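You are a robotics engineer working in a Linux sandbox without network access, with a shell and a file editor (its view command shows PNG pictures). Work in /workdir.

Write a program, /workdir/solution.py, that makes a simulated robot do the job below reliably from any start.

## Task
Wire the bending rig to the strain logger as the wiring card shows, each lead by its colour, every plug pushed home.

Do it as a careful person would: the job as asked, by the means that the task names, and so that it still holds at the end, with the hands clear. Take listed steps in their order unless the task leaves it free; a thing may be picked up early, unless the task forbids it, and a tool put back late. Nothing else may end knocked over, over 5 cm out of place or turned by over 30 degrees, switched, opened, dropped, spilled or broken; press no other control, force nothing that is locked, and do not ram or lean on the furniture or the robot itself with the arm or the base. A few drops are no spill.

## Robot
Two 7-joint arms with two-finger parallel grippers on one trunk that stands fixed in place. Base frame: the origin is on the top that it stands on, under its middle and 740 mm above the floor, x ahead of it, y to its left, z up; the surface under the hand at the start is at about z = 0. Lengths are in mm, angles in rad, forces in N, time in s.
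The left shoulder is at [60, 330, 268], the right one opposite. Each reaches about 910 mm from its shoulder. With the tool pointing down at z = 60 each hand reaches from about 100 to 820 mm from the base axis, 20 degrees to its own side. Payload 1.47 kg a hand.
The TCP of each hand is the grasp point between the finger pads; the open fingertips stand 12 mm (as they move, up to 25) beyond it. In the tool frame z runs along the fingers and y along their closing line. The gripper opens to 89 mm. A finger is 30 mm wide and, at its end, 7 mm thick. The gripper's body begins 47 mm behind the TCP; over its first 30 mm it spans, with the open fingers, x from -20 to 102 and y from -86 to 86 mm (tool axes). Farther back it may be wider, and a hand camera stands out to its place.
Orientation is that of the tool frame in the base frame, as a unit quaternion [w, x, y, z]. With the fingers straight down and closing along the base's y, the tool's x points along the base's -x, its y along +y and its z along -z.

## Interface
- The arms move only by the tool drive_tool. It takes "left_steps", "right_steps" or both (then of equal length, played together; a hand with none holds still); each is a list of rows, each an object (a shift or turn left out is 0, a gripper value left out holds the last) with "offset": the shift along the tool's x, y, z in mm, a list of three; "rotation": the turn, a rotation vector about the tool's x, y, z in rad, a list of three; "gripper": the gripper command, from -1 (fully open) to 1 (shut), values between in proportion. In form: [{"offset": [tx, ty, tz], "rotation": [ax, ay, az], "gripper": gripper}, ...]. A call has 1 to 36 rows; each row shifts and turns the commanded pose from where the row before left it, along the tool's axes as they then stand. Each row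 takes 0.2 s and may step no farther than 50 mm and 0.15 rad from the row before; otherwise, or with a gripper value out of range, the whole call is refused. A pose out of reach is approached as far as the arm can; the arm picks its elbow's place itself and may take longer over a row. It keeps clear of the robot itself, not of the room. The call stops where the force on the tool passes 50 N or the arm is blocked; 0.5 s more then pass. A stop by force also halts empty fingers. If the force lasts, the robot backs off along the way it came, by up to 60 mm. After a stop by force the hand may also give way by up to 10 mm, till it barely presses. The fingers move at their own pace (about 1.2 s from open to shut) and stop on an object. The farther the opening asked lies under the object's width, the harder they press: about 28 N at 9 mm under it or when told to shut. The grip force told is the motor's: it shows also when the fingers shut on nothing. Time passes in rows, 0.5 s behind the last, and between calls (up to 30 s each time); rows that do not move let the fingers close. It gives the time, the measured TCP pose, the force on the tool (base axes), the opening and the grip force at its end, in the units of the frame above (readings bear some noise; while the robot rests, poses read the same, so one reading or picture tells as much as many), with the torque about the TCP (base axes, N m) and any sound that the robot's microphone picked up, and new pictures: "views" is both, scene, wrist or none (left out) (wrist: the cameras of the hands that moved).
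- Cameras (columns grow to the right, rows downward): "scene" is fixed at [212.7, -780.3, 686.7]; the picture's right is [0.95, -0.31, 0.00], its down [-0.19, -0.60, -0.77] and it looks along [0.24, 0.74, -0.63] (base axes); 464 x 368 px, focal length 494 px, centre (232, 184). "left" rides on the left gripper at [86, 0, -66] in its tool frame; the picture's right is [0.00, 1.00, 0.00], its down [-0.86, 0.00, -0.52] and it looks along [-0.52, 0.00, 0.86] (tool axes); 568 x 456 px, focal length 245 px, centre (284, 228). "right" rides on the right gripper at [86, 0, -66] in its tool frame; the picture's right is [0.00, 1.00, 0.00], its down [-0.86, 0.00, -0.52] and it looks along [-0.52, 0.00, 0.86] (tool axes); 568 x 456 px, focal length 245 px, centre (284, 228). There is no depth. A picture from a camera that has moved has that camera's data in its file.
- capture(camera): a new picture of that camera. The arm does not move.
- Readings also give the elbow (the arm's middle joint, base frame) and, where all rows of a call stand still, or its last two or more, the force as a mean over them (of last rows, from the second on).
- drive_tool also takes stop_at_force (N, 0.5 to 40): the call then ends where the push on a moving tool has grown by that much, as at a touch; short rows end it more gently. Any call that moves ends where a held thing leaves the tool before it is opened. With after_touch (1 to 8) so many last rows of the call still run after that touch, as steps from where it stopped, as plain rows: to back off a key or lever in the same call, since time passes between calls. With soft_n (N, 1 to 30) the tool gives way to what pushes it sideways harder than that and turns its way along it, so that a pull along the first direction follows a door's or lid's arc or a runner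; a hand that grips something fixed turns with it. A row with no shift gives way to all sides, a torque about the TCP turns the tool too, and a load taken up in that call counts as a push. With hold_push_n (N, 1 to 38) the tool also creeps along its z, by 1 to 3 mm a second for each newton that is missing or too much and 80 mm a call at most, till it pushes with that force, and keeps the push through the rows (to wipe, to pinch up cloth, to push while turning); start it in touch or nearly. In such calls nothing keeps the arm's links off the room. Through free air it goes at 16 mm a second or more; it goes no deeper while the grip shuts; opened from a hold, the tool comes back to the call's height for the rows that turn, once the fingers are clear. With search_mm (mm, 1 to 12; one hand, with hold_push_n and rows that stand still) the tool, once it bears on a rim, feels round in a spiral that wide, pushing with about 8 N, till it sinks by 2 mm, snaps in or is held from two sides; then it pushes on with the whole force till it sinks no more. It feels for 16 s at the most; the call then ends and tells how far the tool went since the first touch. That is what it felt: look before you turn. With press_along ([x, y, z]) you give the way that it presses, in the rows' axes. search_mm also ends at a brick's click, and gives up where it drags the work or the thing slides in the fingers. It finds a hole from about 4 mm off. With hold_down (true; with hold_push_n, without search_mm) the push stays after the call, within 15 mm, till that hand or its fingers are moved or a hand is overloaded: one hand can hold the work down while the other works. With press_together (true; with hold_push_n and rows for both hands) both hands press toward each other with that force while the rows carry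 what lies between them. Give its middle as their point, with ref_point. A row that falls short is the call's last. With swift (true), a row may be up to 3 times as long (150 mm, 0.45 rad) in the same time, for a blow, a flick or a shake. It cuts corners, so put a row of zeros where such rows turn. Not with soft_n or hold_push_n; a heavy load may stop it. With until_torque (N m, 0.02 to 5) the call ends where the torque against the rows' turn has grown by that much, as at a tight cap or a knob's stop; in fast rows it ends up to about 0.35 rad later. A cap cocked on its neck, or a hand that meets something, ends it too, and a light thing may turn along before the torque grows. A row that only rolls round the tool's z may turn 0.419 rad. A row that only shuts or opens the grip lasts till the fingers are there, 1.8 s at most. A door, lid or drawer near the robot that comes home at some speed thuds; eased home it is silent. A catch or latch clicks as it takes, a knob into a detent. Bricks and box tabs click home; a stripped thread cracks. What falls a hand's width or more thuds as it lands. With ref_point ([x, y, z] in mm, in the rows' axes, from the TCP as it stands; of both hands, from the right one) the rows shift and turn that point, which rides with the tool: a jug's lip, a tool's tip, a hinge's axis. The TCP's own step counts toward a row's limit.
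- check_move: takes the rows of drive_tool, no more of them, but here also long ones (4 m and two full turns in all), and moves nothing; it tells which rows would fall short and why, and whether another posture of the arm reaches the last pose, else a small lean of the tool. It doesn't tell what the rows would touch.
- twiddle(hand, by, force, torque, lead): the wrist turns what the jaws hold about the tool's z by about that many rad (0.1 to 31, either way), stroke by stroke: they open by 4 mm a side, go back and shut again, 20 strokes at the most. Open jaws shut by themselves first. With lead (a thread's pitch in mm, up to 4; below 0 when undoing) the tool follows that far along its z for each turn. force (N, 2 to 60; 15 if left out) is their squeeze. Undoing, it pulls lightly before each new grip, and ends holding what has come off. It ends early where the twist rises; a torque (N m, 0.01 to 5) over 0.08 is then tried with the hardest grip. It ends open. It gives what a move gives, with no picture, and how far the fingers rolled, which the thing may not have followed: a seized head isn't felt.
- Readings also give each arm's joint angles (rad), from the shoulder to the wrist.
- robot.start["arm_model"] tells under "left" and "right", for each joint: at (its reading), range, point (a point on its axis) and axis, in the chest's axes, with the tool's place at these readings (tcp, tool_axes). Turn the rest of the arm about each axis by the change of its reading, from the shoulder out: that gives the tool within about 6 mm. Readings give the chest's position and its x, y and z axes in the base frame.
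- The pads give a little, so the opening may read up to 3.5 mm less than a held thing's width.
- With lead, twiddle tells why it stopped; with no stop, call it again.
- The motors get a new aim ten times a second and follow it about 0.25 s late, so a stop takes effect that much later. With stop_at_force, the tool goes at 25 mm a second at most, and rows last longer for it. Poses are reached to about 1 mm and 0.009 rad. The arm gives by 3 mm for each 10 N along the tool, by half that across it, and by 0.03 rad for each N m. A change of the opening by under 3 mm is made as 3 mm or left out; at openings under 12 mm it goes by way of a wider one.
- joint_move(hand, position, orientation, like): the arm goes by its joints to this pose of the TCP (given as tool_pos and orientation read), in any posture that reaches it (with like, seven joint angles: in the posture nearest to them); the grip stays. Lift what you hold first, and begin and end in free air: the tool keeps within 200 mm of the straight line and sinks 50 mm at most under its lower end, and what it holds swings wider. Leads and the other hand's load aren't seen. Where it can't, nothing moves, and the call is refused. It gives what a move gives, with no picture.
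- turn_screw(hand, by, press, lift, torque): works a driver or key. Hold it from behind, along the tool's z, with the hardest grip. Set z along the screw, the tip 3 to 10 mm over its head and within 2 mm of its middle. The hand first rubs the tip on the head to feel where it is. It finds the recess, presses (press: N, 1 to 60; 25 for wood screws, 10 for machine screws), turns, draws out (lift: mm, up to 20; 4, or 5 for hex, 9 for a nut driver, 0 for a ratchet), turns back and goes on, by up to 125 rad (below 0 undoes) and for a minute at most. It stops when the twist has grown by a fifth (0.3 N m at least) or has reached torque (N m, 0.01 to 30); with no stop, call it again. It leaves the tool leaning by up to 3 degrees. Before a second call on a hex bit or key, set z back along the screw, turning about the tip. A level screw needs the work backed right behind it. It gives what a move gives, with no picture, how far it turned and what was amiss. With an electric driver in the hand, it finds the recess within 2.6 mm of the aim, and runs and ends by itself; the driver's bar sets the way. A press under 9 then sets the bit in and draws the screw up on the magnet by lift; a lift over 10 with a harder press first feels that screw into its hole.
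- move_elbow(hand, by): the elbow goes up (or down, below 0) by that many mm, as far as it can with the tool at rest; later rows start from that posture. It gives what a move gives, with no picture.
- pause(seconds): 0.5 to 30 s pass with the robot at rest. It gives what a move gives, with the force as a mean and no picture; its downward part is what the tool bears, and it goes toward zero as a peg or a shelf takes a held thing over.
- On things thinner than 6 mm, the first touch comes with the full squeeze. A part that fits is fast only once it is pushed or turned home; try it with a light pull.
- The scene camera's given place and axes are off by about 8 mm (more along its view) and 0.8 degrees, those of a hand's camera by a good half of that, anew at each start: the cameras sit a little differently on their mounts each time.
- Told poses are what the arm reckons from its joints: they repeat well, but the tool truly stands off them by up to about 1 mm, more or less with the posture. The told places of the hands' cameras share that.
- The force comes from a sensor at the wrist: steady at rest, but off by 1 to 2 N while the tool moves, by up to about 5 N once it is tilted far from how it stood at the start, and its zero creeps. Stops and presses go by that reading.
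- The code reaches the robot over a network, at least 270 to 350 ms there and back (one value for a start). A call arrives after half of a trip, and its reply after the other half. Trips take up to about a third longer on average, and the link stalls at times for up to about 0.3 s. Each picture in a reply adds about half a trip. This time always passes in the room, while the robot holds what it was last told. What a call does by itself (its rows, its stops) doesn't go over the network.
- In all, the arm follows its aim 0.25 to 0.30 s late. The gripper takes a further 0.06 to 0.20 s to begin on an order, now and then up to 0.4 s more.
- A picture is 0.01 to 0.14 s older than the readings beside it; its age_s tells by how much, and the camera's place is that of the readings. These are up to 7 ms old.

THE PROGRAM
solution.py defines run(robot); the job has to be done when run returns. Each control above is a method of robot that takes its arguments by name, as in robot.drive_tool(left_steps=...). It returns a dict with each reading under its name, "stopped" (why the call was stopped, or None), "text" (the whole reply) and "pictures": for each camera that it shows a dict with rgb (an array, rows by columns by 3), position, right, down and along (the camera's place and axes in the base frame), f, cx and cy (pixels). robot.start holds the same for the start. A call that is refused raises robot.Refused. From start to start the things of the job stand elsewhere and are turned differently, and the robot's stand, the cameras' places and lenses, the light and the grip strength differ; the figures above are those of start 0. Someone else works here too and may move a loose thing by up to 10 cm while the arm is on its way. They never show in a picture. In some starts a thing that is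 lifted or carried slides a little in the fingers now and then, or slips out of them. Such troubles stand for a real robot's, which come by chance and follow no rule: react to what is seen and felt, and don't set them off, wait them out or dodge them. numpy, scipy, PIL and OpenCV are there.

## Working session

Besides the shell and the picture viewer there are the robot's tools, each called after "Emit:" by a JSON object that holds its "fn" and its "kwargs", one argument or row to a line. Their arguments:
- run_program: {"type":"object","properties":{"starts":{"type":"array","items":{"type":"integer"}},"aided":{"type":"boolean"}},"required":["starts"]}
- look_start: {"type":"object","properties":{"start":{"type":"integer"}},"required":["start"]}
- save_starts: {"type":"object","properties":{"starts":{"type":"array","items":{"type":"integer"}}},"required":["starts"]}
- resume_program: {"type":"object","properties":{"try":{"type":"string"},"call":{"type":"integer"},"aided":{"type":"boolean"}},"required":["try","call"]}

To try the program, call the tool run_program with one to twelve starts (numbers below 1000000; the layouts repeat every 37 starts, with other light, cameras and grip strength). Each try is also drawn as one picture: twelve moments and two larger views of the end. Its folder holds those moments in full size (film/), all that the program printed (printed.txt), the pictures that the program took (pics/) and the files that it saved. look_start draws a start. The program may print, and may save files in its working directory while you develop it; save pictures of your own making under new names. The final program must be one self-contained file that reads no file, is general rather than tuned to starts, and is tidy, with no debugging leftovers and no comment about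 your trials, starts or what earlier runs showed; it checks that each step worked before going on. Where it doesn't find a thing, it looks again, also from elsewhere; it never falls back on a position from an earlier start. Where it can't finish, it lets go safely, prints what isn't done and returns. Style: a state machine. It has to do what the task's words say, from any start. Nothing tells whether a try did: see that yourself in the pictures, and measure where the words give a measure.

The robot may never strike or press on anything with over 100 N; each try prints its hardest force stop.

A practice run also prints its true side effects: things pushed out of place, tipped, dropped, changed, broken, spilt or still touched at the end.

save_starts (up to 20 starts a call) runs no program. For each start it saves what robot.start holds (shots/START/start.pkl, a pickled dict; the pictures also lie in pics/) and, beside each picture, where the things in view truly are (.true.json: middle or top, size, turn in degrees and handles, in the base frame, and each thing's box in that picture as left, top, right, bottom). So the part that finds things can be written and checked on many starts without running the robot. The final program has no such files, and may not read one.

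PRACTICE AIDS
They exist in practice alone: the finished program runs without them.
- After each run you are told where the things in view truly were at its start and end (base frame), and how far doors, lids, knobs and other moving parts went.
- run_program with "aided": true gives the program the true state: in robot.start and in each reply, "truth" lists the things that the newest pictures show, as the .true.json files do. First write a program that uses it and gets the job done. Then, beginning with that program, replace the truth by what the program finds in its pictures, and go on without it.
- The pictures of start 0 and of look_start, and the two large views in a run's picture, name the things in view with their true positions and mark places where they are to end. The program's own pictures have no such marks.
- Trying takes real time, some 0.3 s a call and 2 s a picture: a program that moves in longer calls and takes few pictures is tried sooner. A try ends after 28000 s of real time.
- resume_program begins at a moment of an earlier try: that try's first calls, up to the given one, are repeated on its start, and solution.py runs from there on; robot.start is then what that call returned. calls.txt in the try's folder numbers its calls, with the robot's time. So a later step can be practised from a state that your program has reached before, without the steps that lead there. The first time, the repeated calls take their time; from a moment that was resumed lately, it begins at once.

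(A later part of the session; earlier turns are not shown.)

```bash
cd /workdir && cat parts/50_arms.py parts/dev_rec.py build.sh; cat parts/10_geometry.py
```

```text
# ---------------------------------------------------------------- the arms

class Interrupted(Exception):
    """A move did not run as planned."""


def grip_command(opening):
    return float(np.clip(1 - 2 * opening / FULL_OPENING, -1, 1))


class Arms:
    """The robot's controls in terms of poses, with its latest readings."""

    MOST_ROWS = 36

    def __init__(self, robot):
        self.robot = robot
        self.readings = dict(robot.start)
        self.mounts = {hand: np.zeros(6) for hand in HANDS}
        self.heard = ""

    def call(self, control, **arguments):
        reply = getattr(self.robot, control)(**arguments)
        self.readings.update(reply)
        self.heard += str(reply.get("heard") or "")
        return reply

    def pose(self, hand):
        w, x, y, z = self.readings[hand + "_orientation"]
        return Pose(np.array(self.readings[hand + "_tool_pos"], float), Rotation.from_quat([x, y, z, w]).as_matrix())

    def force(self, hand):
        return np.array(self.readings[hand + "_ft_force"], float)

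    def opening(self, hand):
        return self.readings[hand + "_finger_gap"]

    def rows(self, ways, stride, swing=0.14):
        """Rows that take each hand through its poses, all hands reaching theirs together."""
        last = {hand: self.pose(hand) for hand in ways}
        rows = {hand: [] for hand in ways}
        for goals in zip(*ways.values()):
            count = max(len(last[hand].steps_to(goal, stride, swing)) for hand, goal in zip(ways, goals))
            for hand, goal in zip(ways, goals):
                for pose in last[hand].steps_to(goal, stride, swing, count):
                    rotation = Rotation.from_matrix(last[hand].axes.T @ pose.axes).as_rotvec()
                    rows[hand].append({"offset": last[hand].to_tool(pose.pos).tolist(), "rotation": rotation.tolist()})
                    last[hand] = pose
        return rows

    def drive(self, rows, **options):
        """Plays the rows of one hand or both; returns why they were stopped, or None."""
        for first in range(0, max(map(len, rows.values())), self.MOST_ROWS):
            steps = {hand + "_steps": each[first:first + self.MOST_ROWS] for hand, each in rows.items()}
            stopped = self.call("drive_tool", **steps, **options)["stopped"]
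            if stopped:
                return stopped
        return None

    def move(self, ways, stride=35.0, openings=None, **options):
        """A move through free air."""
        rows = self.rows(ways, stride)
        for hand, opening in (openings or {}).items():
            rows[hand][0]["gripper"] = grip_command(opening)
        stopped = self.drive(rows, **options)
        if stopped or any(np.linalg.norm(self.pose(hand).pos - way[-1].pos) > 8 for hand, way in ways.items()):
            trace('INTERRUPTED', stopped or [l for l in self.readings["text"].split('\n') if 'out of reach' in l])
            raise Interrupted(stopped or "the arm fell short")

    def feel(self, hand, goal, gently, force=4.0):
        """Moves toward goal till something is touched, the last stretch gently; True if it was."""
        start = self.pose(hand)
        gap = goal.pos - start.pos
        stretch = unit(gap) * min(gently, np.linalg.norm(gap))
        rows = self.rows({hand: [goal.shifted(-stretch)]}, 5.0)[hand]
        count = int(np.linalg.norm(stretch) / 1.5) + 1
        return bool(self.drive({hand: rows + [{"offset": (stretch @ goal.axes / count).tolist()}] * count},
                               stop_at_force=force))

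    def hold_down(self, hand, force):
        """Presses on what the hand stands on, till the hand is next moved."""
        self.drive({hand: [{}] * 8}, hold_push_n=force, hold_down=True, press_along=(-UP @ self.pose(hand).axes).tolist())

    def push(self, hand, way, most, room):
        """Pushes harder step by step, till a snap is heard, the force is at its most or the room is used up.

        The arm sags as it pushes, so each step also rises, and gives way to what is felt from the side.
        Returns the last force and how far the hand went.
        """
        start, force, slope = self.pose(hand).pos, np.zeros(3), way + 0.32 * way[0] * UP
        for _ in range(14):
            step = 2.5 * slope + np.clip(0.2 * (force - (force @ way) * way), -1, 1)
            stopped = self.drive({hand: [{"offset": (step @ self.pose(hand).axes / 2).tolist()}] * 2 + [{}]})
            force, went = self.force(hand), (self.pose(hand).pos - start) @ way
            trace('  step', went, force @ np.column_stack([way, np.cross(UP, way), UP]))
            if stopped or "snap" in self.heard or -force @ way > most or went > room:
                break
        ease = 0.45 * min(force @ way, 0) * slope
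        self.drive({hand: [{"offset": (ease @ self.pose(hand).axes / 3).tolist()}] * 3})
        return -force @ way, went

    def withdraw(self, hand, goal):
        """Moves off whatever the hand was pressing on."""
        self.drive(self.rows({hand: [goal]}, 15.0))

    def reaches(self, hand, way):
        rows = self.rows({hand: way}, 500.0, 1.5)[hand]
        return "would fall short" not in self.robot.check_move(**{hand + "_steps": rows})["text"]

    def grip(self, hand, opening):
        self.drive({hand: [{"gripper": grip_command(opening)}, {}]})
        return self.opening(hand)

    def look(self, hand):
        picture = self.call("capture", camera=hand)["pictures"][hand]
        return View(picture, self.pose(hand), self.opening(hand), self.mounts[hand])

    def raise_elbow(self, hand):
        if self.readings[hand + "_elbow"][2] < 490:
            trace('elbow', hand, self.readings[hand + "_elbow"])
            self.call("move_elbow", hand=hand, by=555 - self.readings[hand + "_elbow"][2])

    def at_stop(self, hand):
        """Whether one of the joints that turn about their link is at the end of its range."""
        return np.abs(self.readings[hand + "_joint angles"][::2]).max() > 2.95

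    def unwind(self, hand, goal):
        """Goes to goal in the posture that leaves the wrist room to turn outward."""
        x, y, z, w = Rotation.from_matrix(goal.axes).as_quat().tolist()
        self.call("joint_move", hand=hand, position=goal.pos.tolist(), orientation=[w, x, y, z],
                  like=[0.9, -0.6, -0.3, 2.4, -0.2, 1.2, -2.2])


import pickle as _pickle, sys as _sys, time as _time, traceback as _tb
class _Rec:
    def __init__(s, robot):
        s.r=robot; s.Refused=robot.Refused; s.n={}; s.f=open('log.pkl','wb'); s.k=0
        s.start=robot.start; s.dump('start',{},robot.start); s.truth=robot.start.get('truth')
    def dump(s,name,kw,r):
        r=dict(r); pics={}
        for c,p in (r.get('pictures') or {}).items():
            pics[c]={k:v for k,v in p.items() if k!='rgb'}; pics[c]['idx']=s.n.get(c,0); s.n[c]=s.n.get(c,0)+1
        r['pictures']=pics; _pickle.dump((name,kw,r),s.f); s.f.flush()
    def __getattr__(s,name):
        def f(**kw):
            s.k+=1
            if s.__dict__.get('t',0)>2600: raise SystemError('dev time cap')
            try: r=getattr(s.r,name)(**kw)
            except s.Refused as e:
                s.dump(name,kw,{'refused':str(e)}); trace('REFUSED',name,str(e)[:200]); raise
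            s.dump(name,kw,r); s.truth=r.get('truth',s.truth); s.t=r.get('time',s.__dict__.get('t',0))
            if r.get('heard'): trace('heard',r['heard'])
            st=r.get('stopped')
            if st and 'as much as was asked' not in st and 'sank and bears' not in st: trace('STOP',st[:130])
            return r
        return f
_REC=[None]; _OUT=[None]
def trace(*a):
    np.set_printoptions(precision=1,suppress=True,linewidth=200)
    r=_REC[0]
    print('[%d %.0f]'%(r.k,r.__dict__.get('t',0)),*[round(float(v),2) if isinstance(v,(float,np.floating)) else v for v in a],file=_OUT[0],flush=True)
def dev_save(job):
    _pickle.dump((job.arms.mounts,{h:i.place for h,i in job.bench.instruments.items()}),open('cal.pkl','wb'))
def dev_hold(colour,pose):
    T=[t for t in _REC[0].truth or [] if t['name']==colour+' plug']
    if not T: return ''
    t=min(T,key=lambda t:np.linalg.norm(pose.pos-t['centre']))
    return 'TRUE %s %s'%(pose.to_tool(t['centre'])+[1.5,0,0],t['tilt'])
_run=run
def run(robot):
    _OUT[0]=open('out.txt','w'); _REC[0]=_Rec(robot); t=_time.time()
    try: _run(_REC[0])
    except Exception: trace('CRASH',_tb.format_exc()); print('CRASH',_tb.format_exc()[-300:])
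    trace('END real %.0f cpu %.0f'%(_time.time()-t,_time.process_time()))
#!/bin/sh
# dev build: with traces and recorder
cd /workdir; cat parts/[0-9]*.py parts/dev_rec.py > solution.py; python3 -m pyflakes solution.py 2>/dev/null; python3 -c "import solution"
import itertools
from collections import Counter
from contextlib import suppress
from dataclasses import dataclass, replace
from enum import Enum, auto
from functools import cached_property, lru_cache

import cv2
import numpy as np
from scipy.optimize import least_squares
from scipy.spatial.transform import Rotation

# Lengths are in mm, forces in N and angles in rad; deg() marks the exceptions.
deg = np.radians
UP = np.array([0.0, 0.0, 1.0])
FLAT = np.array([1.0, 1.0, 0.0])
HANDS = ("left", "right")
SIDE = {"left": 1.0, "right": -1.0}
OTHER = {"left": "right", "right": "left"}

SHOULDER = (60.0, 330.0)
FOOT_RADIUS = 72.0      # of the column under each shoulder
FINGERTIP = 25.2        # from the TCP to the tips of the nearly shut fingers
FULL_OPENING = 89.0

SOCKETS = 6             # in one level row on the front of each instrument
SOCKET_PITCH = 44.0
SOCKET_HEIGHT = 40.0
LABEL_HEIGHT = 57.0
RING_RADIUS = 7.0
HOLE_RADIUS = 2.5

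PLUG_RADIUS = 7.0       # a plug, measured from the middle of its barrel
BARREL_END = 15.2
PIN_TIP = 28.3
BOOT_END = 25.5
CORD_RADIUS = 2.0
CORD_LENGTH = 470.0
LEAD_LENGTH = 530.0     # from the middle of one plug to that of the other

LOGGER_HEIGHT = 111.0
# Solid blocks of the instruments: (depth from, depth to, half width, height).
BLOCKS = {
    "rig": ((0, 115, 146, 69), (30, 90, 140, 118), (29, 115, 18, 183)),
    "logger": ((0, 122, 151, LOGGER_HEIGHT),),
}


# ---------------------------------------------------------------- geometry

def heading(yaw):
    return np.stack([np.cos(yaw), np.sin(yaw), np.zeros_like(yaw)], axis=-1)


def leftward(yaw):
    return heading(yaw + np.pi / 2)


def wrap(angle):
    return (angle + np.pi) % (2 * np.pi) - np.pi


def turn(vector):
    return Rotation.from_rotvec(vector).as_matrix()


def unit(vectors):
    return vectors / np.maximum(np.linalg.norm(vectors, axis=-1, keepdims=True), 1e-9)


def tool_axes(yaw, lean=0.0, tilt=0.0):
    """Fingers down and hand camera looking toward yaw; lean swings the fingertips that way, tilt to the right."""
    z = np.sin(lean) * heading(yaw) - np.cos(lean) * UP
    y = leftward(yaw)
    return turn(-tilt * heading(yaw)) @ np.column_stack([np.cross(y, z), y, z])


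@dataclass
class Pose:
    """A pose of the tool in the base frame."""
    pos: np.ndarray
    axes: np.ndarray

    @staticmethod
    def placing(tool_point, target, axes):
        return Pose(np.asarray(target, float) - axes @ tool_point, axes)

    def to_base(self, points):
        return np.asarray(points) @ self.axes.T + self.pos

    def to_tool(self, points):
        return (np.asarray(points) - self.pos) @ self.axes

    def shifted(self, by):
        return Pose(self.pos + by, self.axes)

    def at_height(self, z):
        return Pose(np.array([self.pos[0], self.pos[1], z]), self.axes)

    @property
    def yaw(self):
        return np.arctan2(-self.axes[0, 1], self.axes[1, 1])

    def steps_to(self, goal, stride, swing=0.14, fewest=1):
        """Evenly spaced poses on the straight way to goal, which is the last of them."""
        rotation = Rotation.from_matrix(self.axes.T @ goal.axes).as_rotvec()
        shift = goal.pos - self.pos
        count = int(np.ceil(max(np.linalg.norm(shift) / stride, np.linalg.norm(rotation) / swing, fewest)))
        return [Pose(self.pos + shift * k / count, self.axes @ turn(rotation * k / count))
                for k in range(1, count + 1)]


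@dataclass(eq=False)
class Instrument:
    """The rig or the logger: the middle of its front and the way that plugs go in."""
    kind: str
    place: np.ndarray           # x, y, yaw
    labels: np.ndarray = None   # pictures of the print over the sockets

    @property
    def yaw(self):
        return self.place[2]

    @property
    def inward(self):
        return heading(self.yaw)

    def point(self, depth, left, height):
        depth, left, height = (np.asarray(v, float)[..., None] for v in (depth, left, height))
        return np.r_[self.place[:2], 0] + depth * self.inward + left * leftward(self.yaw) + height * UP

    @staticmethod
    def socket_offset(index):
        return ((SOCKETS - 1) / 2 - np.asarray(index)) * SOCKET_PITCH

    def socket(self, index):
        """Sockets count from the left, as one faces the front."""
        return self.point(0, self.socket_offset(index), SOCKET_HEIGHT)

    def local(self, points):
        return (points - np.r_[self.place[:2], 0]) @ np.column_stack([self.inward, leftward(self.yaw), UP])

    def corners(self):
        return [np.array([self.point(*c) for c in itertools.product((near, far), (-half, half), (0, top))])
                for near, far, half, top in BLOCKS[self.kind]]

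    def distance(self, points):
        q = self.local(points)
        return np.min([block_distance(q, (near, -half, -50), (far, half, top))
                       for near, far, half, top in BLOCKS[self.kind]], axis=0)


def block_distance(points, low, high):
    """Signed distance from an axis-aligned block."""
    beyond = np.maximum(np.asarray(low) - points, points - np.asarray(high))
    return np.linalg.norm(np.maximum(beyond, 0), axis=-1) + np.minimum(beyond.max(axis=-1), 0)


def gripper_blocks(opening):
    """The hand as (low, high) blocks in the tool frame: fingers, linkage, body, camera."""
    half = opening / 2
    drawn_back = 13.0 * (max(opening - 25, 0) / (FULL_OPENING - 25)) ** 2
    width = 55 + 0.35 * opening
    blocks = []
    for reach, thickness, start, end in ((15.2, 7, 17, FINGERTIP), (16, 14.3, -15, 17),
                                         (16, 20, -23, -15), (16, 29, -36, -23)):
        for inner in (half, -half - thickness):
            blocks.append(((-reach, inner, start - drawn_back), (reach, inner + thickness, end - drawn_back)))
    return blocks + [((-17, -width, -47), (17, width, -35)), ((-25, -width, -77), (25, width, -47)),
                     ((-42, -width, -260), (42, width, -77)), ((42, -22, -115), (104, 22, -50))]


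@lru_cache(maxsize=None)
def gripper_surface(opening):
    """Points all over the hand's blocks, in the tool frame."""
    faces = []
    for low, high in gripper_blocks(opening):
        ticks = [np.linspace(a, b, int((b - a) / 9) + 2) for a, b in zip(low, high)]
        points = np.stack(np.meshgrid(*ticks), axis=-1).reshape(-1, 3)
        faces.append(points[((points == low) | (points == high)).any(axis=1)])
    return np.concatenate(faces)
```

```bash
cd /workdir && cat parts/20_view.py
```

```text
# ---------------------------------------------------------------- pictures

class View:
    """A picture of a hand camera. mount is that camera's error: shift and turn in its own axes."""

    def __init__(self, picture, tool, opening, mount):
        self.rgb = np.asarray(picture["rgb"], np.float32)
        self.told_pos = np.asarray(picture["position"], float)
        self.told_axes = np.column_stack([picture[k] for k in ("right", "down", "along")])
        self.focal = picture["f"]
        self.centre = np.array([picture["cx"], picture["cy"]]) - 0.5
        self.tool, self.opening = tool, opening
        self.set_mount(mount)

    @cached_property
    def colours(self):
        return colour_maps(self.rgb)

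    @cached_property
    def other_leads(self):
        """For each colour, 1 where the picture shows a lead of any other colour."""
        masks = {colour: self.colours[colour] > 0.17 for colour in HUES}
        masks["white"] = cv2.morphologyEx(self.colours["white"], cv2.MORPH_TOPHAT, disc(5)) > 0.11
        return {colour: np.any([masks[other] for other in COLOURS if other != colour], axis=0).astype(np.float32)
                for colour in COLOURS}

    @cached_property
    def shade(self):
        return np.sqrt(self.rgb.mean(axis=2) + 4)

    @cached_property
    def logs(self):
        return blur(np.log(self.rgb + 15), 0.6)

    def set_mount(self, mount):
        self.pos = self.told_pos + self.told_axes @ mount[:3]
        self.axes = self.told_axes @ turn(mount[3:])

    def project(self, points):
        q = (points - self.pos) @ self.axes
        return q[..., :2] / np.maximum(q[..., 2:], 1.0) * self.focal + self.centre

    def grain(self, point):
        """The size of a pixel at that point."""
        return max((point - self.pos) @ self.axes[:, 2], 1.0) / self.focal

    def within(self, pixels):
        return ((pixels >= 0) & (pixels <= np.array(self.rgb.shape[1::-1]) - 1)).all(axis=-1)

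    def ray(self, pixels):
        flat = (np.asarray(pixels, float) - self.centre) / self.focal
        return np.concatenate([flat, np.ones_like(flat[..., :1])], axis=-1) @ self.axes.T

    def sample(self, image, points):
        return read_pixels(image, self.project(points))

    def cover(self, solids, margin):
        """Mask of the pixels that convex solids, given by their corners, take up."""
        mask = np.zeros(self.rgb.shape[:2], np.uint8)
        for corners in solids:
            depth = (corners - self.pos) @ self.axes[:, 2] - 8.0
            ahead, behind = np.flatnonzero(depth > 0), np.flatnonzero(depth <= 0)
            if len(ahead):
                cuts = [corners[i] + (corners[j] - corners[i]) * depth[i] / (depth[i] - depth[j])
                        for i in ahead for j in behind]
                outline = self.project(np.array([*corners[ahead], *cuts]))
                cv2.fillConvexPoly(mask, cv2.convexHull(np.round(outline).astype(np.int32)), 1)
        return cv2.dilate(mask, disc(margin)) > 0

    @cached_property
    def unhidden(self):
        """1 where the hand itself does not fill the picture."""
        solids = [self.tool.to_base(list(itertools.product(*zip(low, high))))
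                  for low, high in gripper_blocks(self.opening)[:-2]]
        return (~self.cover(solids, 1)).astype(np.float32)


def disc(radius):
    return cv2.getStructuringElement(cv2.MORPH_ELLIPSE, (2 * radius + 1, 2 * radius + 1))


def blur(image, sigma):
    return cv2.GaussianBlur(image, (0, 0), sigma)


def read_pixels(image, pixels):
    """Bilinear samples, 0 outside the picture."""
    shape = pixels.shape[:-1]
    grid = np.clip(pixels, -9, 9999).astype(np.float32).reshape(shape[0] if shape else 1, -1, 2)
    return cv2.remap(image, grid, None, cv2.INTER_LINEAR).reshape(shape + image.shape[2:])


def peaks(score, radius, floor, most):
    """Rows and columns of the highest local maxima, the best first."""
    rows, cols = np.nonzero((score >= cv2.dilate(score, disc(radius))) & (score > floor))
    order = np.argsort(-score[rows, cols])[:most]
    return rows[order], cols[order]


def summit(before, top, after):
    """Offset of a parabola's top from the middle one of three samples."""
    return 0.5 * (before - after) / min(before - 2 * top + after, -1e-9)


# ---------------------------------------------------------------- sockets

PATCH_GRAIN = 0.25


def ring_candidates(view):
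    """Places at socket height that look like a bright ring on a dark upright front."""
    x, y = np.meshgrid(np.arange(280.0, 720.0), view.pos[1] + np.arange(-420.0, 420.0), indexing="ij")
    grid = np.dstack([x, y, np.full_like(x, SOCKET_HEIGHT)])

    def circle(radius):
        return np.array([view.sample(view.shade, grid + radius * np.array([0, np.cos(a), np.sin(a)]))
                         for a in np.arange(10) * np.pi / 5])

    ring, around, hole = circle(4.6), circle(9.6), view.sample(view.shade, grid)
    rise = ring.mean(axis=0) - around.mean(axis=0)
    score = rise / (np.abs(rise) + ring.std(axis=0) + around.std(axis=0) + 0.6)
    score *= np.clip(0.75 + (ring.mean(axis=0) - hole) / (np.abs(rise) + 0.3), 0.3, 1)
    score *= (view.sample(view.unhidden, grid) > 0.99) & (around.min(axis=0) > 1.9)
    rows, cols = peaks(score.astype(np.float32), 5, 0.25, 70)
    return grid[rows, cols, :2], score[rows, cols]


def socket_rows(view):
    """Rows of evenly pitched rings, as (score of each ring, place), the best first."""
    spots, scores = ring_candidates(view)
    found = []
    for a, b in itertools.permutations(range(len(spots)), 2):
        span = spots[b] - spots[a]
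        count = round(np.hypot(*span) / SOCKET_PITCH)
        if not 0 < count < SOCKETS or -span[1] < 1.2 * abs(span[0]):
            continue
        step = span / count
        if abs(np.hypot(*step) / SOCKET_PITCH - 1) > 0.07:
            continue
        for first in range(SOCKETS - count):
            row = spots[a] + np.outer(np.arange(SOCKETS) - first, step)
            miss = np.linalg.norm(row[:, None] - spots, axis=2)
            found.append(((scores * np.exp(-(miss / 4) ** 2)).max(axis=1),
                          np.r_[row.mean(axis=0), np.arctan2(step[0], -step[1])]))
    return sorted(found, key=lambda row: -row[0].sum())


def front_greenness(view, place):
    """The rig's front is green, the logger's black."""
    front = Instrument("", place).point(0, *np.meshgrid(np.arange(-125, 126, 5), np.arange(8, 30, 4)))
    red, green, blue = np.median(view.sample(view.rgb, front), axis=(0, 1)) + 2
    return green / (0.65 * red + 0.35 * blue)


def front_patch(instrument, index, height, shape):
    """A grid of points on the front, as a picture of that shape, centred over or on a socket."""
    down, right = (np.indices(shape) - (np.array(shape)[:, None, None] - 1) / 2) * PATCH_GRAIN
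    return instrument.point(0, instrument.socket_offset(index) - right, height - down)


def strokes(patch):
    """The print on a glossy front, without the broad reflections."""
    return blur(patch, 2) - blur(patch, 8)


def locate_mark(view, instrument, index, height, model, reach):
    """The pixel of a ring or label, sought within reach of where it should be; None if unseen."""
    margin = int(reach / PATCH_GRAIN)
    patch = view.sample(view.shade, front_patch(instrument, index, height, np.add(model.shape, 2 * margin)))
    match = cv2.matchTemplate(strokes(patch), strokes(model), cv2.TM_CCOEFF_NORMED)
    row, col = np.unravel_index(match.argmax(), match.shape)
    if match.max() < 0.7 or not (0 < row < 2 * margin and 0 < col < 2 * margin):
        return None
    right = (col + summit(*match[row, col - 1:col + 2]) - margin) * PATCH_GRAIN
    down = (row + summit(*match[row - 1:row + 2, col]) - margin) * PATCH_GRAIN
    tall, wide = 0.37 * PATCH_GRAIN * np.array(model.shape)
    points = instrument.point(0, instrument.socket_offset(index) - right + np.array([0, -wide, wide, 0, 0]),
                              height - down + np.array([0, 0, 0, -tall, tall]))
    return view.project(points[0]) if view.sample(view.unhidden, points).min() > 0.99 else None


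def sightings(view, instrument, height, models, reach):
    seen = [(index, locate_mark(view, instrument, index, height, model, reach)) for index, model in models.items()]
    return [(view, index, height, pixel) for index, pixel in seen if pixel is not None]


def ring_sightings(view, instrument, indices, reach):
    radius = np.hypot(*np.indices((77, 77)) - 38) * PATCH_GRAIN
    ring = ((radius > HOLE_RADIUS) & (radius < RING_RADIUS)).astype(np.float32)
    models = {index: blur(ring, 0.8 * view.grain(instrument.socket(index)) / PATCH_GRAIN) for index in indices}
    return sightings(view, instrument, SOCKET_HEIGHT, models, reach)


def label_sightings(view, instrument, reach):
    return sightings(view, instrument, LABEL_HEIGHT, dict(enumerate(instrument.labels)), reach)


def label_pictures(views, instrument):
    """The print over each socket, as the mean of the views that show it whole."""
    sums = np.zeros((SOCKETS, 69, 173), np.float32)
    for view, index in itertools.product(views, range(SOCKETS)):
        points = front_patch(instrument, index, LABEL_HEIGHT, sums.shape[1:])
        if view.sample(view.unhidden, points).min() > 0.99:
            frame = view.project(points[[0, 0, -1, -1], [0, -1, -1, 0]]).astype(np.float32)
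            sums[index] += view.sample(view.shade, points) * (cv2.contourArea(frame) / 1000) ** 2
    return sums


def sighting_misses(seen, place):
    trial = Instrument("", place)
    return np.concatenate([view.project(trial.point(0, trial.socket_offset(index), height)) - pixel
                           for view, index, height, pixel in seen])


def calibrate(seen, instrument, mount):
    """Camera mount and instrument place that explain all sightings, and the typical miss in pixels."""
    spread = np.r_[[5.0] * 3, [deg(0.5)] * 3]
    views = {sighting[0] for sighting in seen}

    def misses(v):
        for view in views:
            view.set_mount(v[:6] * spread)
        return sighting_misses(seen, v[6:])

    fit = least_squares(lambda v: np.r_[misses(v) / 0.5, v[:6]], np.r_[mount / spread, instrument.place],
                        loss="soft_l1", x_scale=np.r_[np.ones(8), 0.01])
    return fit.x[:6] * spread, fit.x[6:], np.abs(misses(fit.x)).mean()


def track(view, instrument, free):
    """Corrects an instrument's place from its labels and free rings; False if they are not there."""
    seen = label_sightings(view, instrument, 10) + ring_sightings(view, instrument, free, 10)
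    if len(seen) < 2:
        return False
    spread = np.array([5.0, 5.0, deg(1.5)])
    fit = least_squares(lambda v: np.r_[sighting_misses(seen, instrument.place + v * spread) / 0.5, v],
                        np.zeros(3), loss="soft_l1")
    place = instrument.place + fit.x * spread
    if np.median(np.abs(sighting_misses(seen, place))) > 1.0:
        return False
    instrument.place = place
    return True


def relocate(view, instrument, free):
    """Finds an instrument that has been moved, by its row of labels; False if they are not there."""
    row = np.hstack([cv2.resize((label - label.mean()) / (label.std() + 1e-6), (int(SOCKET_PITCH), 17),
                                interpolation=cv2.INTER_AREA) for label in instrument.labels])
    left, height = np.meshgrid(np.arange(271.5, -272, -1), LABEL_HEIGHT + np.arange(8, -9, -1))

    def along_front(place, depth):
        trial = Instrument("", place)
        points = trial.point(depth, left, height)
        strip = view.sample(view.shade, points)
        strip = (blur(strip, 1) - blur(strip, 6)) * (view.sample(view.unhidden, points) > 0.99)
        match = cv2.matchTemplate(np.tanh(strip), row, cv2.TM_CCORR)[0]
        middle = trial.point(depth, left[0, match.argmax()] - (row.shape[1] - 1) / 2, 0)
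        return match.max(), *middle[:2], trial.yaw

    rough = max(along_front(instrument.place + [0, 0, yaw], depth)
                for yaw in deg(np.arange(-30, 31, 2)) for depth in np.arange(-120, 121, 3))
    moved = Instrument(instrument.kind, np.array(rough[1:]), instrument.labels)
    if not (track(view, moved, free) and track(view, moved, free)):
        return False
    moved.place = np.array(along_front(moved.place, 0)[1:])     # the rough fit may be one socket off
    if len(label_sightings(view, moved, 4)) < 2 or not track(view, moved, free):
        return False
    instrument.place = moved.place
    return True
```

```bash
cd /workdir && cat parts/30_plugs.py parts/40_card.py; cat mkexp.py; ls tmp | head -100; ls runs | tail -30
```

```text
# ---------------------------------------------------------------- plugs and cords

HUES = {"red": (-25, 10.5), "orange": (10.5, 34), "yellow": (34, 85), "green": (110, 175), "blue": (195, 255)}
COLOURS = (*HUES, "white")
CORD_STRIDE = 6.0       # between the points of a traced cord


def colour_maps(rgb):
    """For each lead colour a picture in which that colour stands out bright."""
    rgb = blur(rgb, 0.5) + 3
    level = rgb.mean(axis=2)
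    light = 0.45 * np.log(level + 10) - 0.2 * np.log(285 - level)
    tint = rgb / level[..., None]
    greyish = (np.ptp(tint, axis=2) < 0.3) & (level > 60) & (level < 235)
    if greyish.any():
        rgb = rgb / np.median(tint[greyish], axis=0)
    hue = (cv2.cvtColor(rgb / 255, cv2.COLOR_RGB2HSV)[..., 0] + 60) % 360 - 60
    strength = np.ptp(rgb, axis=2) / (rgb.max(axis=2) + 40)
    maps = {colour: strength * ((hue > low) & (hue <= high)) for colour, (low, high) in HUES.items()}
    plain = cv2.erode(((strength < 0.13) & (level > 50)).astype(np.float32), disc(1))
    filling = (blur(light * plain, 4) + 1e-3 * light) / (blur(plain, 4) + 1e-3)
    return {**maps, "white": np.where(plain > 0, light, np.minimum(filling, light + 0.25) - 0.02)}


@dataclass
class Plug:
    """The middle of a plug's barrel and the way that its pin points."""
    centre: np.ndarray
    axis: np.ndarray
    score: float = 0.0

    @property
    def yaw(self):
        return np.arctan2(self.axis[1], self.axis[0])

    def along(self, distance):
        return self.centre + np.multiply.outer(distance, self.axis)

    def distance(self, points):
        along = (points - self.centre) @ self.axis
        radial = np.linalg.norm(points - self.along(along), axis=-1)
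        q = np.stack([along, radial], axis=-1)
        return np.minimum(block_distance(q, (-BARREL_END, -99), (BARREL_END, PLUG_RADIUS)),
                          block_distance(q, (-BOOT_END, -99), (PIN_TIP, 3)))

    def corners(self):
        across = leftward(self.yaw)
        return np.array([self.along(a) + b * across + c * np.cross(self.axis, across)
                         for a, b, c in itertools.product((-BOOT_END, BARREL_END), (-8, 8), (-8, 8))])


def outline_probes(step):
    """Pairs of points just in and outside a plug's outline, four pairs for each of its parts.

    A point is (along the axis, sideways, bulge of a rim).
    """
    flank = np.array([2.0, 5.5, 9.0, 12.5])
    parts = [[((end * a, side * (PLUG_RADIUS - step), 0), (end * a, side * (PLUG_RADIUS + step), 0)) for a in flank]
             for end in (1, -1) for side in (1, -1)]
    for end, sideways in ((1, (-4.6, -3.2, 3.2, 4.6)), (-1, (-5.9, -5.2, 5.2, 5.9))):
        parts.append([tuple((end * (BARREL_END + out * 1.3 * step), s, end * np.sqrt(PLUG_RADIUS ** 2 - s * s))
                            for out in (-1, 1)) for s in sideways])
    parts.append([((a, side * 2, 0), (a, side * 14, 0)) for a in (-8, 8) for side in (1, -1)])
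    parts.append([((a, 0, -2), (a - 3, side * 8, -2)) for a in (-20, -23) for side in (1, -1)])
    parts.append([((a, 0, 0), (a, side * 5.5, 0)) for a in (-31, -37) for side in (1, -1)])
    return np.array(parts)


def plug_evidence(view, colour, centres, axes, step):
    """How clearly each part of the outline shows (-1 to 1), for many supposed plugs at once."""
    sight = unit(centres - view.pos)
    sideways = unit(np.cross(axes, sight))
    bulge = np.cross(axes, sideways) * np.sign(np.sum(axes * sight, axis=1, keepdims=True))
    probes = outline_probes(step)
    points = centres[:, None] + probes.reshape(-1, 3) @ np.stack([axes, sideways, bulge], axis=1)
    pixels = view.project(points).reshape(len(centres), *probes.shape[:3], 2)
    values = read_pixels(view.colours[colour], pixels)
    rise = (values[..., 0] - values[..., 1]) * view.within(pixels).all(axis=-1)
    return (rise / (np.abs(rise) + 0.08)).mean(axis=2)


def outline_merit(view, colour, centres, axes, step=None):
    """The mean evidence, in which the weakest parts count double."""
    parts = plug_evidence(view, colour, centres, axes, step or 1.2 * max(view.grain(centres[0]), 1))
    return np.sort(parts, axis=1) @ np.array([2, 2, 2, 1, 1, 1, 1, 1, 1]) / 12


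def climb(merit, start, steps, rounds):
    """Pattern search for the highest merit, which is asked of many trial vectors at once."""
    best, steps = np.asarray(start, float), np.asarray(steps, float)
    moves = np.array(list(itertools.product((0, -1, 1), repeat=len(best))))
    for _ in range(rounds):
        merits = merit(best + moves * steps)
        if merits.argmax() == 0:
            steps = steps / 2
        else:
            best = best + moves[merits.argmax()] * steps
    return best, merits.max()


def follow_cord(view, colour, plug, length):
    """Points along the cord that leaves a lying plug, and how clearly it shows at each."""
    bends = deg([0, -7, 7, -15, 15])
    ways = plug.along(np.array([[-BOOT_END]]))
    shown, yaws, totals = np.zeros((1, 0)), np.array([plug.yaw + np.pi]), np.zeros(1)
    for count in range(int(length / CORD_STRIDE)):
        parent = np.repeat(np.arange(len(ways)), len(bends))
        bend = np.tile(bends, len(ways))
        yaws = yaws[parent] + bend
        points = ways[parent, -1] + CORD_STRIDE * heading(yaws)
        points[:, 2] = max(PLUG_RADIUS - 0.5 * count, CORD_RADIUS + 1)
        sideways = unit(np.cross(heading(yaws), points - view.pos)) * (CORD_RADIUS + 1.5 * view.grain(points[0]))
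        pixels = view.project(points[:, None] + sideways[:, None] * np.array([[0], [1], [-1]]))
        values = read_pixels(view.colours[colour], pixels)
        ridge = np.maximum(values[:, 0] - values[:, 1:].max(axis=1), 0)
        ridge = np.where(view.within(pixels).all(axis=1), ridge / (ridge + 0.05), 0.3)
        totals = totals[parent] + ridge - 1.5 * bend ** 2
        keep = np.argsort(-totals)[:40]
        ways = np.concatenate([ways[parent], points[:, None]], axis=1)[keep]
        shown = np.column_stack([shown[parent], ridge])[keep]
        yaws, totals = yaws[keep], totals[keep]
    return ways[0, 1:], shown[0]


def pin_evidence(view, plug):
    """How clearly a thin line, bright or dark, continues the barrel (0 to 1)."""
    sideways = unit(np.cross(plug.axis, plug.centre - view.pos))
    step = 1.2 + view.grain(plug.centre)
    across = np.add.outer([-0.8, 0, 0.8], [0, step, -step])
    points = plug.along(np.arange(20.0, 28.0))[:, None, None] + across[..., None] * sideways
    values = np.log(view.sample(view.rgb, points).mean(axis=-1) + 20)
    rises = values[..., :1] - values[..., 1:]
    line = np.maximum(np.maximum(rises.min(axis=2), -rises.max(axis=2)).max(axis=1), 0)
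    return (line / (line + 0.08)).mean()


def lying_plugs(view, colour, solids, middle, reach):
    """Plugs of one colour that lie within reach of middle, the clearest first."""
    x, y = np.meshgrid(np.arange(max(middle[0] - reach, 40), min(middle[0] + reach, 640), 2.0),
                       np.arange(middle[1] - reach, middle[1] + reach, 2.0))
    grid = np.dstack([x, y, np.full_like(x, PLUG_RADIUS)])
    free = view.sample(view.unhidden * ~view.cover(solids, 1), grid) > 0.99
    free &= np.hypot(x - SHOULDER[0], np.abs(y) - SHOULDER[1]) > FOOT_RADIUS
    flat = view.sample(view.colours[colour], grid)
    if colour == "white":
        slopes = np.array(np.gradient(blur(flat, 0.6))) * cv2.erode(free.astype(np.uint8), disc(2))
        slopes /= np.hypot(*slopes) + 0.03
        blobs = -blur(np.gradient(slopes[0], axis=0) + np.gradient(slopes[1], axis=1), 2.0)
        rows, cols = peaks(blobs * free, 3, 0.02, 50)
    else:
        rows, cols = peaks(blur(cv2.morphologyEx(flat, cv2.MORPH_OPEN, disc(2)) * free, 2.0) * free, 5, 0.06, 8)

    def merit(trials, step=None):
        centres = np.column_stack([trials[:, :2], np.full(len(trials), PLUG_RADIUS)])
        return outline_merit(view, colour, centres, heading(trials[:, 2]), step)

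    offsets = np.array([[*(along * heading(yaw) + side * leftward(yaw))[:2], yaw]
                        for yaw in np.arange(30) * deg(12) for along in (-10, -5, 0, 5, 10) for side in (-1.5, 1.5)])
    rough = []
    for spot in grid[rows, cols]:
        trials = offsets + [*spot[:2], 0]
        merits = merit(trials, 2.5)
        rough.append((merits.max(), trials[merits.argmax()]))
    found = []
    for _, start in sorted(rough, key=lambda entry: -entry[0])[:7]:
        for flip in (0, np.pi):
            best, outline = climb(merit, start + [0, 0, flip], (1.5, 1.5, deg(5)), 12)
            if outline > 0.15:
                plug = Plug(np.r_[best[:2], PLUG_RADIUS], heading(best[2]))
                cord = follow_cord(view, colour, plug, 60)[1].mean()
                plug.score = min(0.55 * outline + 0.3 * cord + 0.15 * pin_evidence(view, plug), outline + 0.1 * cord)
                found.append(plug)
    return distinct(sorted(found, key=lambda plug: -plug.score))


def distinct(plugs):
    kept = []
    for plug in plugs:
        if all(np.linalg.norm(plug.centre - other.centre) > 25 for other in kept):
            kept.append(plug)
    return kept


def rim_merit(view, centres, axes, step=0.8):
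    """How well edges in the picture match the rims of barrel and boot, for supposed plugs seen from behind."""
    top, flanks = np.linspace(-75, 75, 16), np.r_[np.linspace(95, 135, 8), np.linspace(-135, -95, 8)]
    angles = deg([top, top, flanks, top, top])[..., None]
    stations = np.array([BARREL_END, -BARREL_END, -BARREL_END, -BARREL_END, -BOOT_END])[:, None, None]
    radii = np.array([7, 6.9, 6.35, 4.6, 3])[:, None, None]
    centres, axes = centres[:, None, None], axes[..., None, None, :]
    sideways = unit(np.cross(axes, centres - view.pos))
    facing = np.cross(axes, sideways)
    rim, onward = (view.project(centres + stations * axes + radii * (np.sin(a) * sideways + np.cos(a) * facing))
                   for a in (angles, angles + 0.01))
    normal = unit(onward - rim)[..., ::-1] * [step, -step]
    edge = np.linalg.norm(read_pixels(view.logs, rim + normal) - read_pixels(view.logs, rim - normal), axis=-1)
    return (edge / (edge + 0.3)).mean(axis=2) @ [0.3, 0.2, 0.25, 0.12, 0.13]


def plug_colour(view, plug):
    """The colour of a plug, from the well-lit ends of its barrel and boot."""
    points = plug.along(np.array([-25.0, -23.0, 11.0, 13.0])) + np.outer([2, 2, 6, 6], UP)
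    shares = {colour: view.sample(view.colours[colour], points).mean() for colour in HUES}
    return max(shares, key=shares.get) if max(shares.values()) > 0.13 else "white"


def fouled(view, colour, plug):
    """Whether the cord of another lead lies on a held plug's barrel or hangs on its pin."""
    _, sideways, down = view.tool.axes.T
    across = np.linspace(-5, 5, 9)[:, None]
    barrel, pin = (plug.along(np.arange(*stretch))[:, None] + across * sideways for stretch in ((-14, 14), (16, 29)))
    barrel, pin = barrel - np.sqrt(PLUG_RADIUS ** 2 - across ** 2) * down, pin - 3 * down
    rgb = view.sample(view.rgb, barrel)
    level = rgb.mean(axis=-1)
    whitish = (np.ptp(rgb, axis=-1) < 0.22 * rgb.max(axis=-1)) & (level > 1.3 * np.median(level))
    return (colour != "white" and whitish.mean() > 0.15
            or any((view.sample(view.colours[hue], part) > 0.22).mean() > share
                   for hue in HUES if hue != colour for part, share in ((barrel, 0.15), (pin, 0.07))))


def socketed_plug(view, colour, seat):
    """The plug in a socket, which stands out from its seat if it is not home; None if there is none."""
    gaps, aside = (grid.ravel() for grid in np.meshgrid(np.arange(-3, 12, 0.25), np.arange(-1.5, 2, 0.5)))
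    centres = seat.along(-gaps) + np.outer(aside, leftward(seat.yaw))
    centre = centres[rim_merit(view, centres, seat.axis).argmax()]
    score = plug_evidence(view, colour, centre[None], seat.axis[None], 1.2)[0, :8].mean()
    return Plug(centre, seat.axis, score) if score > 0.3 else None


def held_plug(view, expected):
    """The plug between the fingers, in the tool frame; it may have slid or tipped since it was taken."""
    def placed(trials):
        pitch = trials[..., 3]
        return trials[..., :3], np.stack([-np.cos(pitch), 0 * pitch, np.sin(pitch)], axis=-1)

    def merit(trials, step=0.8):
        centres, axes = placed(trials)
        strain = np.log1p(((trials - start) / [1.5, 1, 1.5, deg(4)]) ** 2).sum(axis=1)
        return rim_merit(view, view.tool.to_base(centres), axes @ view.tool.axes.T, step) - 0.012 * strain

    start = np.r_[expected.centre, np.arcsin(expected.axis[2])]
    trials = start + list(itertools.product(np.arange(-15, 16, 1.5), [0], range(-6, 6), deg(range(-15, 25, 3))))
    rough = trials[np.argsort(-merit(trials, 1.2))[:8]]
    best, score = max((climb(merit, trial, (0.7, 0.4, 0.5, deg(2)), 25) for trial in rough), key=lambda fit: fit[1])
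    return Plug(*placed(best), score)


# ---------------------------------------------------------------- the wiring card

BAR_LENGTH = 203.0      # each row: the rig's label, a bar in the lead's colour, the logger's label
ROW_PITCH = 32.7
LABEL_SPAN = {"rig": (-212.0, -109.0), "logger": (109.0, 195.0)}


def colour_bars(view, colour):
    """Long level patches of a colour, each as the pixels of its left and right end."""
    mask = cv2.morphologyEx((view.colours[colour] > 0.15).astype(np.uint8), cv2.MORPH_CLOSE, disc(1))
    bars = []
    for outline in cv2.findContours(mask, cv2.RETR_LIST, cv2.CHAIN_APPROX_NONE)[0]:
        centre, size, angle = cv2.minAreaRect(outline)
        length, width = max(size) + 1, min(size) + 1
        way = heading(deg(angle if size[0] > size[1] else angle + 90))[:2]
        filled = cv2.contourArea(cv2.convexHull(outline)) / max(size[0] * size[1], 1)
        if length > 60 and 5 < length / width < 13 and filled > 0.85 and abs(way[0]) > 0.85:
            ends = centre + np.outer([0.5, -0.5], way * length)
            bars.append(ends[np.argsort(-view.ray(ends)[:, 1])])
    return bars


def card_layouts(view):
    """Ways to read the bars in view as the card: (colour of each row, homography from card to picture)."""
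    for bars in itertools.product(*(colour_bars(view, colour) for colour in HUES)):
        bars = np.array(bars)
        span = (bars[:, 1] - bars[:, 0]).mean(axis=0)
        drop = bars.mean(axis=1) @ np.array([-span[1], span[0]]) / (span @ span) * BAR_LENGTH / ROW_PITCH
        order = np.argsort(drop)
        rows = np.zeros(len(bars), int)
        rows[order[1:]] = np.cumsum(np.round(np.diff(drop[order])))
        if len(set(rows)) < len(rows):
            continue
        for first in range(SOCKETS - rows.max()):
            on_card = np.array([(side * BAR_LENGTH / 2, (first + row) * ROW_PITCH) for row in rows for side in (-1, 1)])
            mapping = cv2.findHomography(on_card, bars.reshape(-1, 2))[0]
            if mapping is not None and np.abs(cv2.perspectiveTransform(on_card[None], mapping)
                                              - bars.reshape(-1, 2)).max() < 3:
                colour_at = dict(zip(first + rows, HUES))
                yield [colour_at.get(row, "white") for row in range(SOCKETS)], mapping


def lettering(bright):
    """Bright print, cut to its own bounds and brought to one size."""
    ink = cv2.morphologyEx(bright, cv2.MORPH_TOPHAT, disc(len(bright) // 6))
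    ink = np.clip(ink / (np.percentile(ink, 95) + 1e-6), 0, 1)

    def bounds(profile):
        return np.flatnonzero(profile >= 0.45 * profile.max())[[0, -1]]

    top, bottom = bounds(np.percentile(ink, 80, axis=1))
    left, right = bounds(np.percentile(ink[top:bottom + 1], 90, axis=0))
    frame = np.meshgrid(left + (right - left) * np.linspace(-0.09, 1.09, 112),
                        top + (bottom - top) * np.linspace(-0.25, 1.25, 40))
    return blur(read_pixels(ink, np.dstack(frame)), 1.2)


def likeness(one, other):
    """How alike two letterings are; each piece may sit a little off."""
    return np.mean([cv2.matchTemplate(one[:, start:start + 34], other[2:-2, start + 3:start + 31],
                                      cv2.TM_CCOEFF_NORMED).max() for start in (0, 26, 52, 78)])


def card_labels(view, mapping, kind):
    across, down = np.meshgrid(np.arange(*LABEL_SPAN[kind], 0.4), np.arange(-14.0, 14.0, 0.4))
    dark = -np.log(view.rgb.mean(axis=2) + 30)
    return np.array([lettering(read_pixels(dark, cv2.perspectiveTransform(np.dstack([across, down + row * ROW_PITCH]),
                                                                          mapping)))
                     for row in range(SOCKETS)])


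def pair_labels(on_card, on_instrument):
    """For each row of the card its socket, and by how much that beats every other pairing."""
    alike = np.array([[likeness(one, other) for other in on_instrument] for one in on_card])
    pairings = np.array(list(itertools.permutations(range(SOCKETS))))
    fits = alike[np.arange(SOCKETS), pairings]
    best, second = np.argsort(-fits.sum(axis=1))[:2]
    return pairings[best], (fits[best].sum() - fits[second].sum()) * (fits[best].min() > 0.65)


def card_wiring(view, instruments):
    """The wiring as {colour: {kind: socket}}, and how sure the reading is (0 if there is none)."""
    labels = {each.kind: [lettering(picture) for picture in each.labels] for each in instruments}
    wiring, sureness = None, 0.0
    for colours, mapping in card_layouts(view):
        paired = {kind: pair_labels(card_labels(view, mapping, kind), labels[kind]) for kind in labels}
        margin = min(margin for _, margin in paired.values())
        if margin > sureness:
            sureness = margin
            wiring = {colour: {kind: int(paired[kind][0][row]) for kind in paired} for row, colour in enumerate(colours)}
    return wiring, sureness
import sys
src=''.join(open('parts/'+f).read() for f in ('10_geometry.py','20_view.py','30_plugs.py','45_bench.py','50_arms.py'))
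open('solution.py','w').write(src+'\nMODE=%r\n'%sys.argv[2]+open(sys.argv[1]).read()+open('parts/dev_rec.py').read())
_all.py
a.png
arc.py
b.png
det.pkl
e28.py
e28b.py
e28c.py
e32.py
lay.py
layouts.pkl
m.png
m2.png
parts_019
parts_020
parts_026
parts_027
parts_029
psim.txt
q.py
q1.py
q2.py
shifts_019.pkl
shifts_020.pkl
sol_012.py
sol_019.py
sol_020.py
sol_026.py
sol_027.py
sol_029.py
x_lean.py
x_stuck.py
x_track.py
026_start5
026_start8
027_start13
027_start17
027_start18
027_start19
027_start20
027_start21
027_start22
027_start23
027_start24
027_start5
028_start13
029_start370002
029_start37023
029_start41
029_start44
029_start47
029_start50
029_start555006
029_start59
029_start63
029_start740009
029_start74025
029_start925011
030_start41
030_start47
030_start50
030_start555006
031_start44
```

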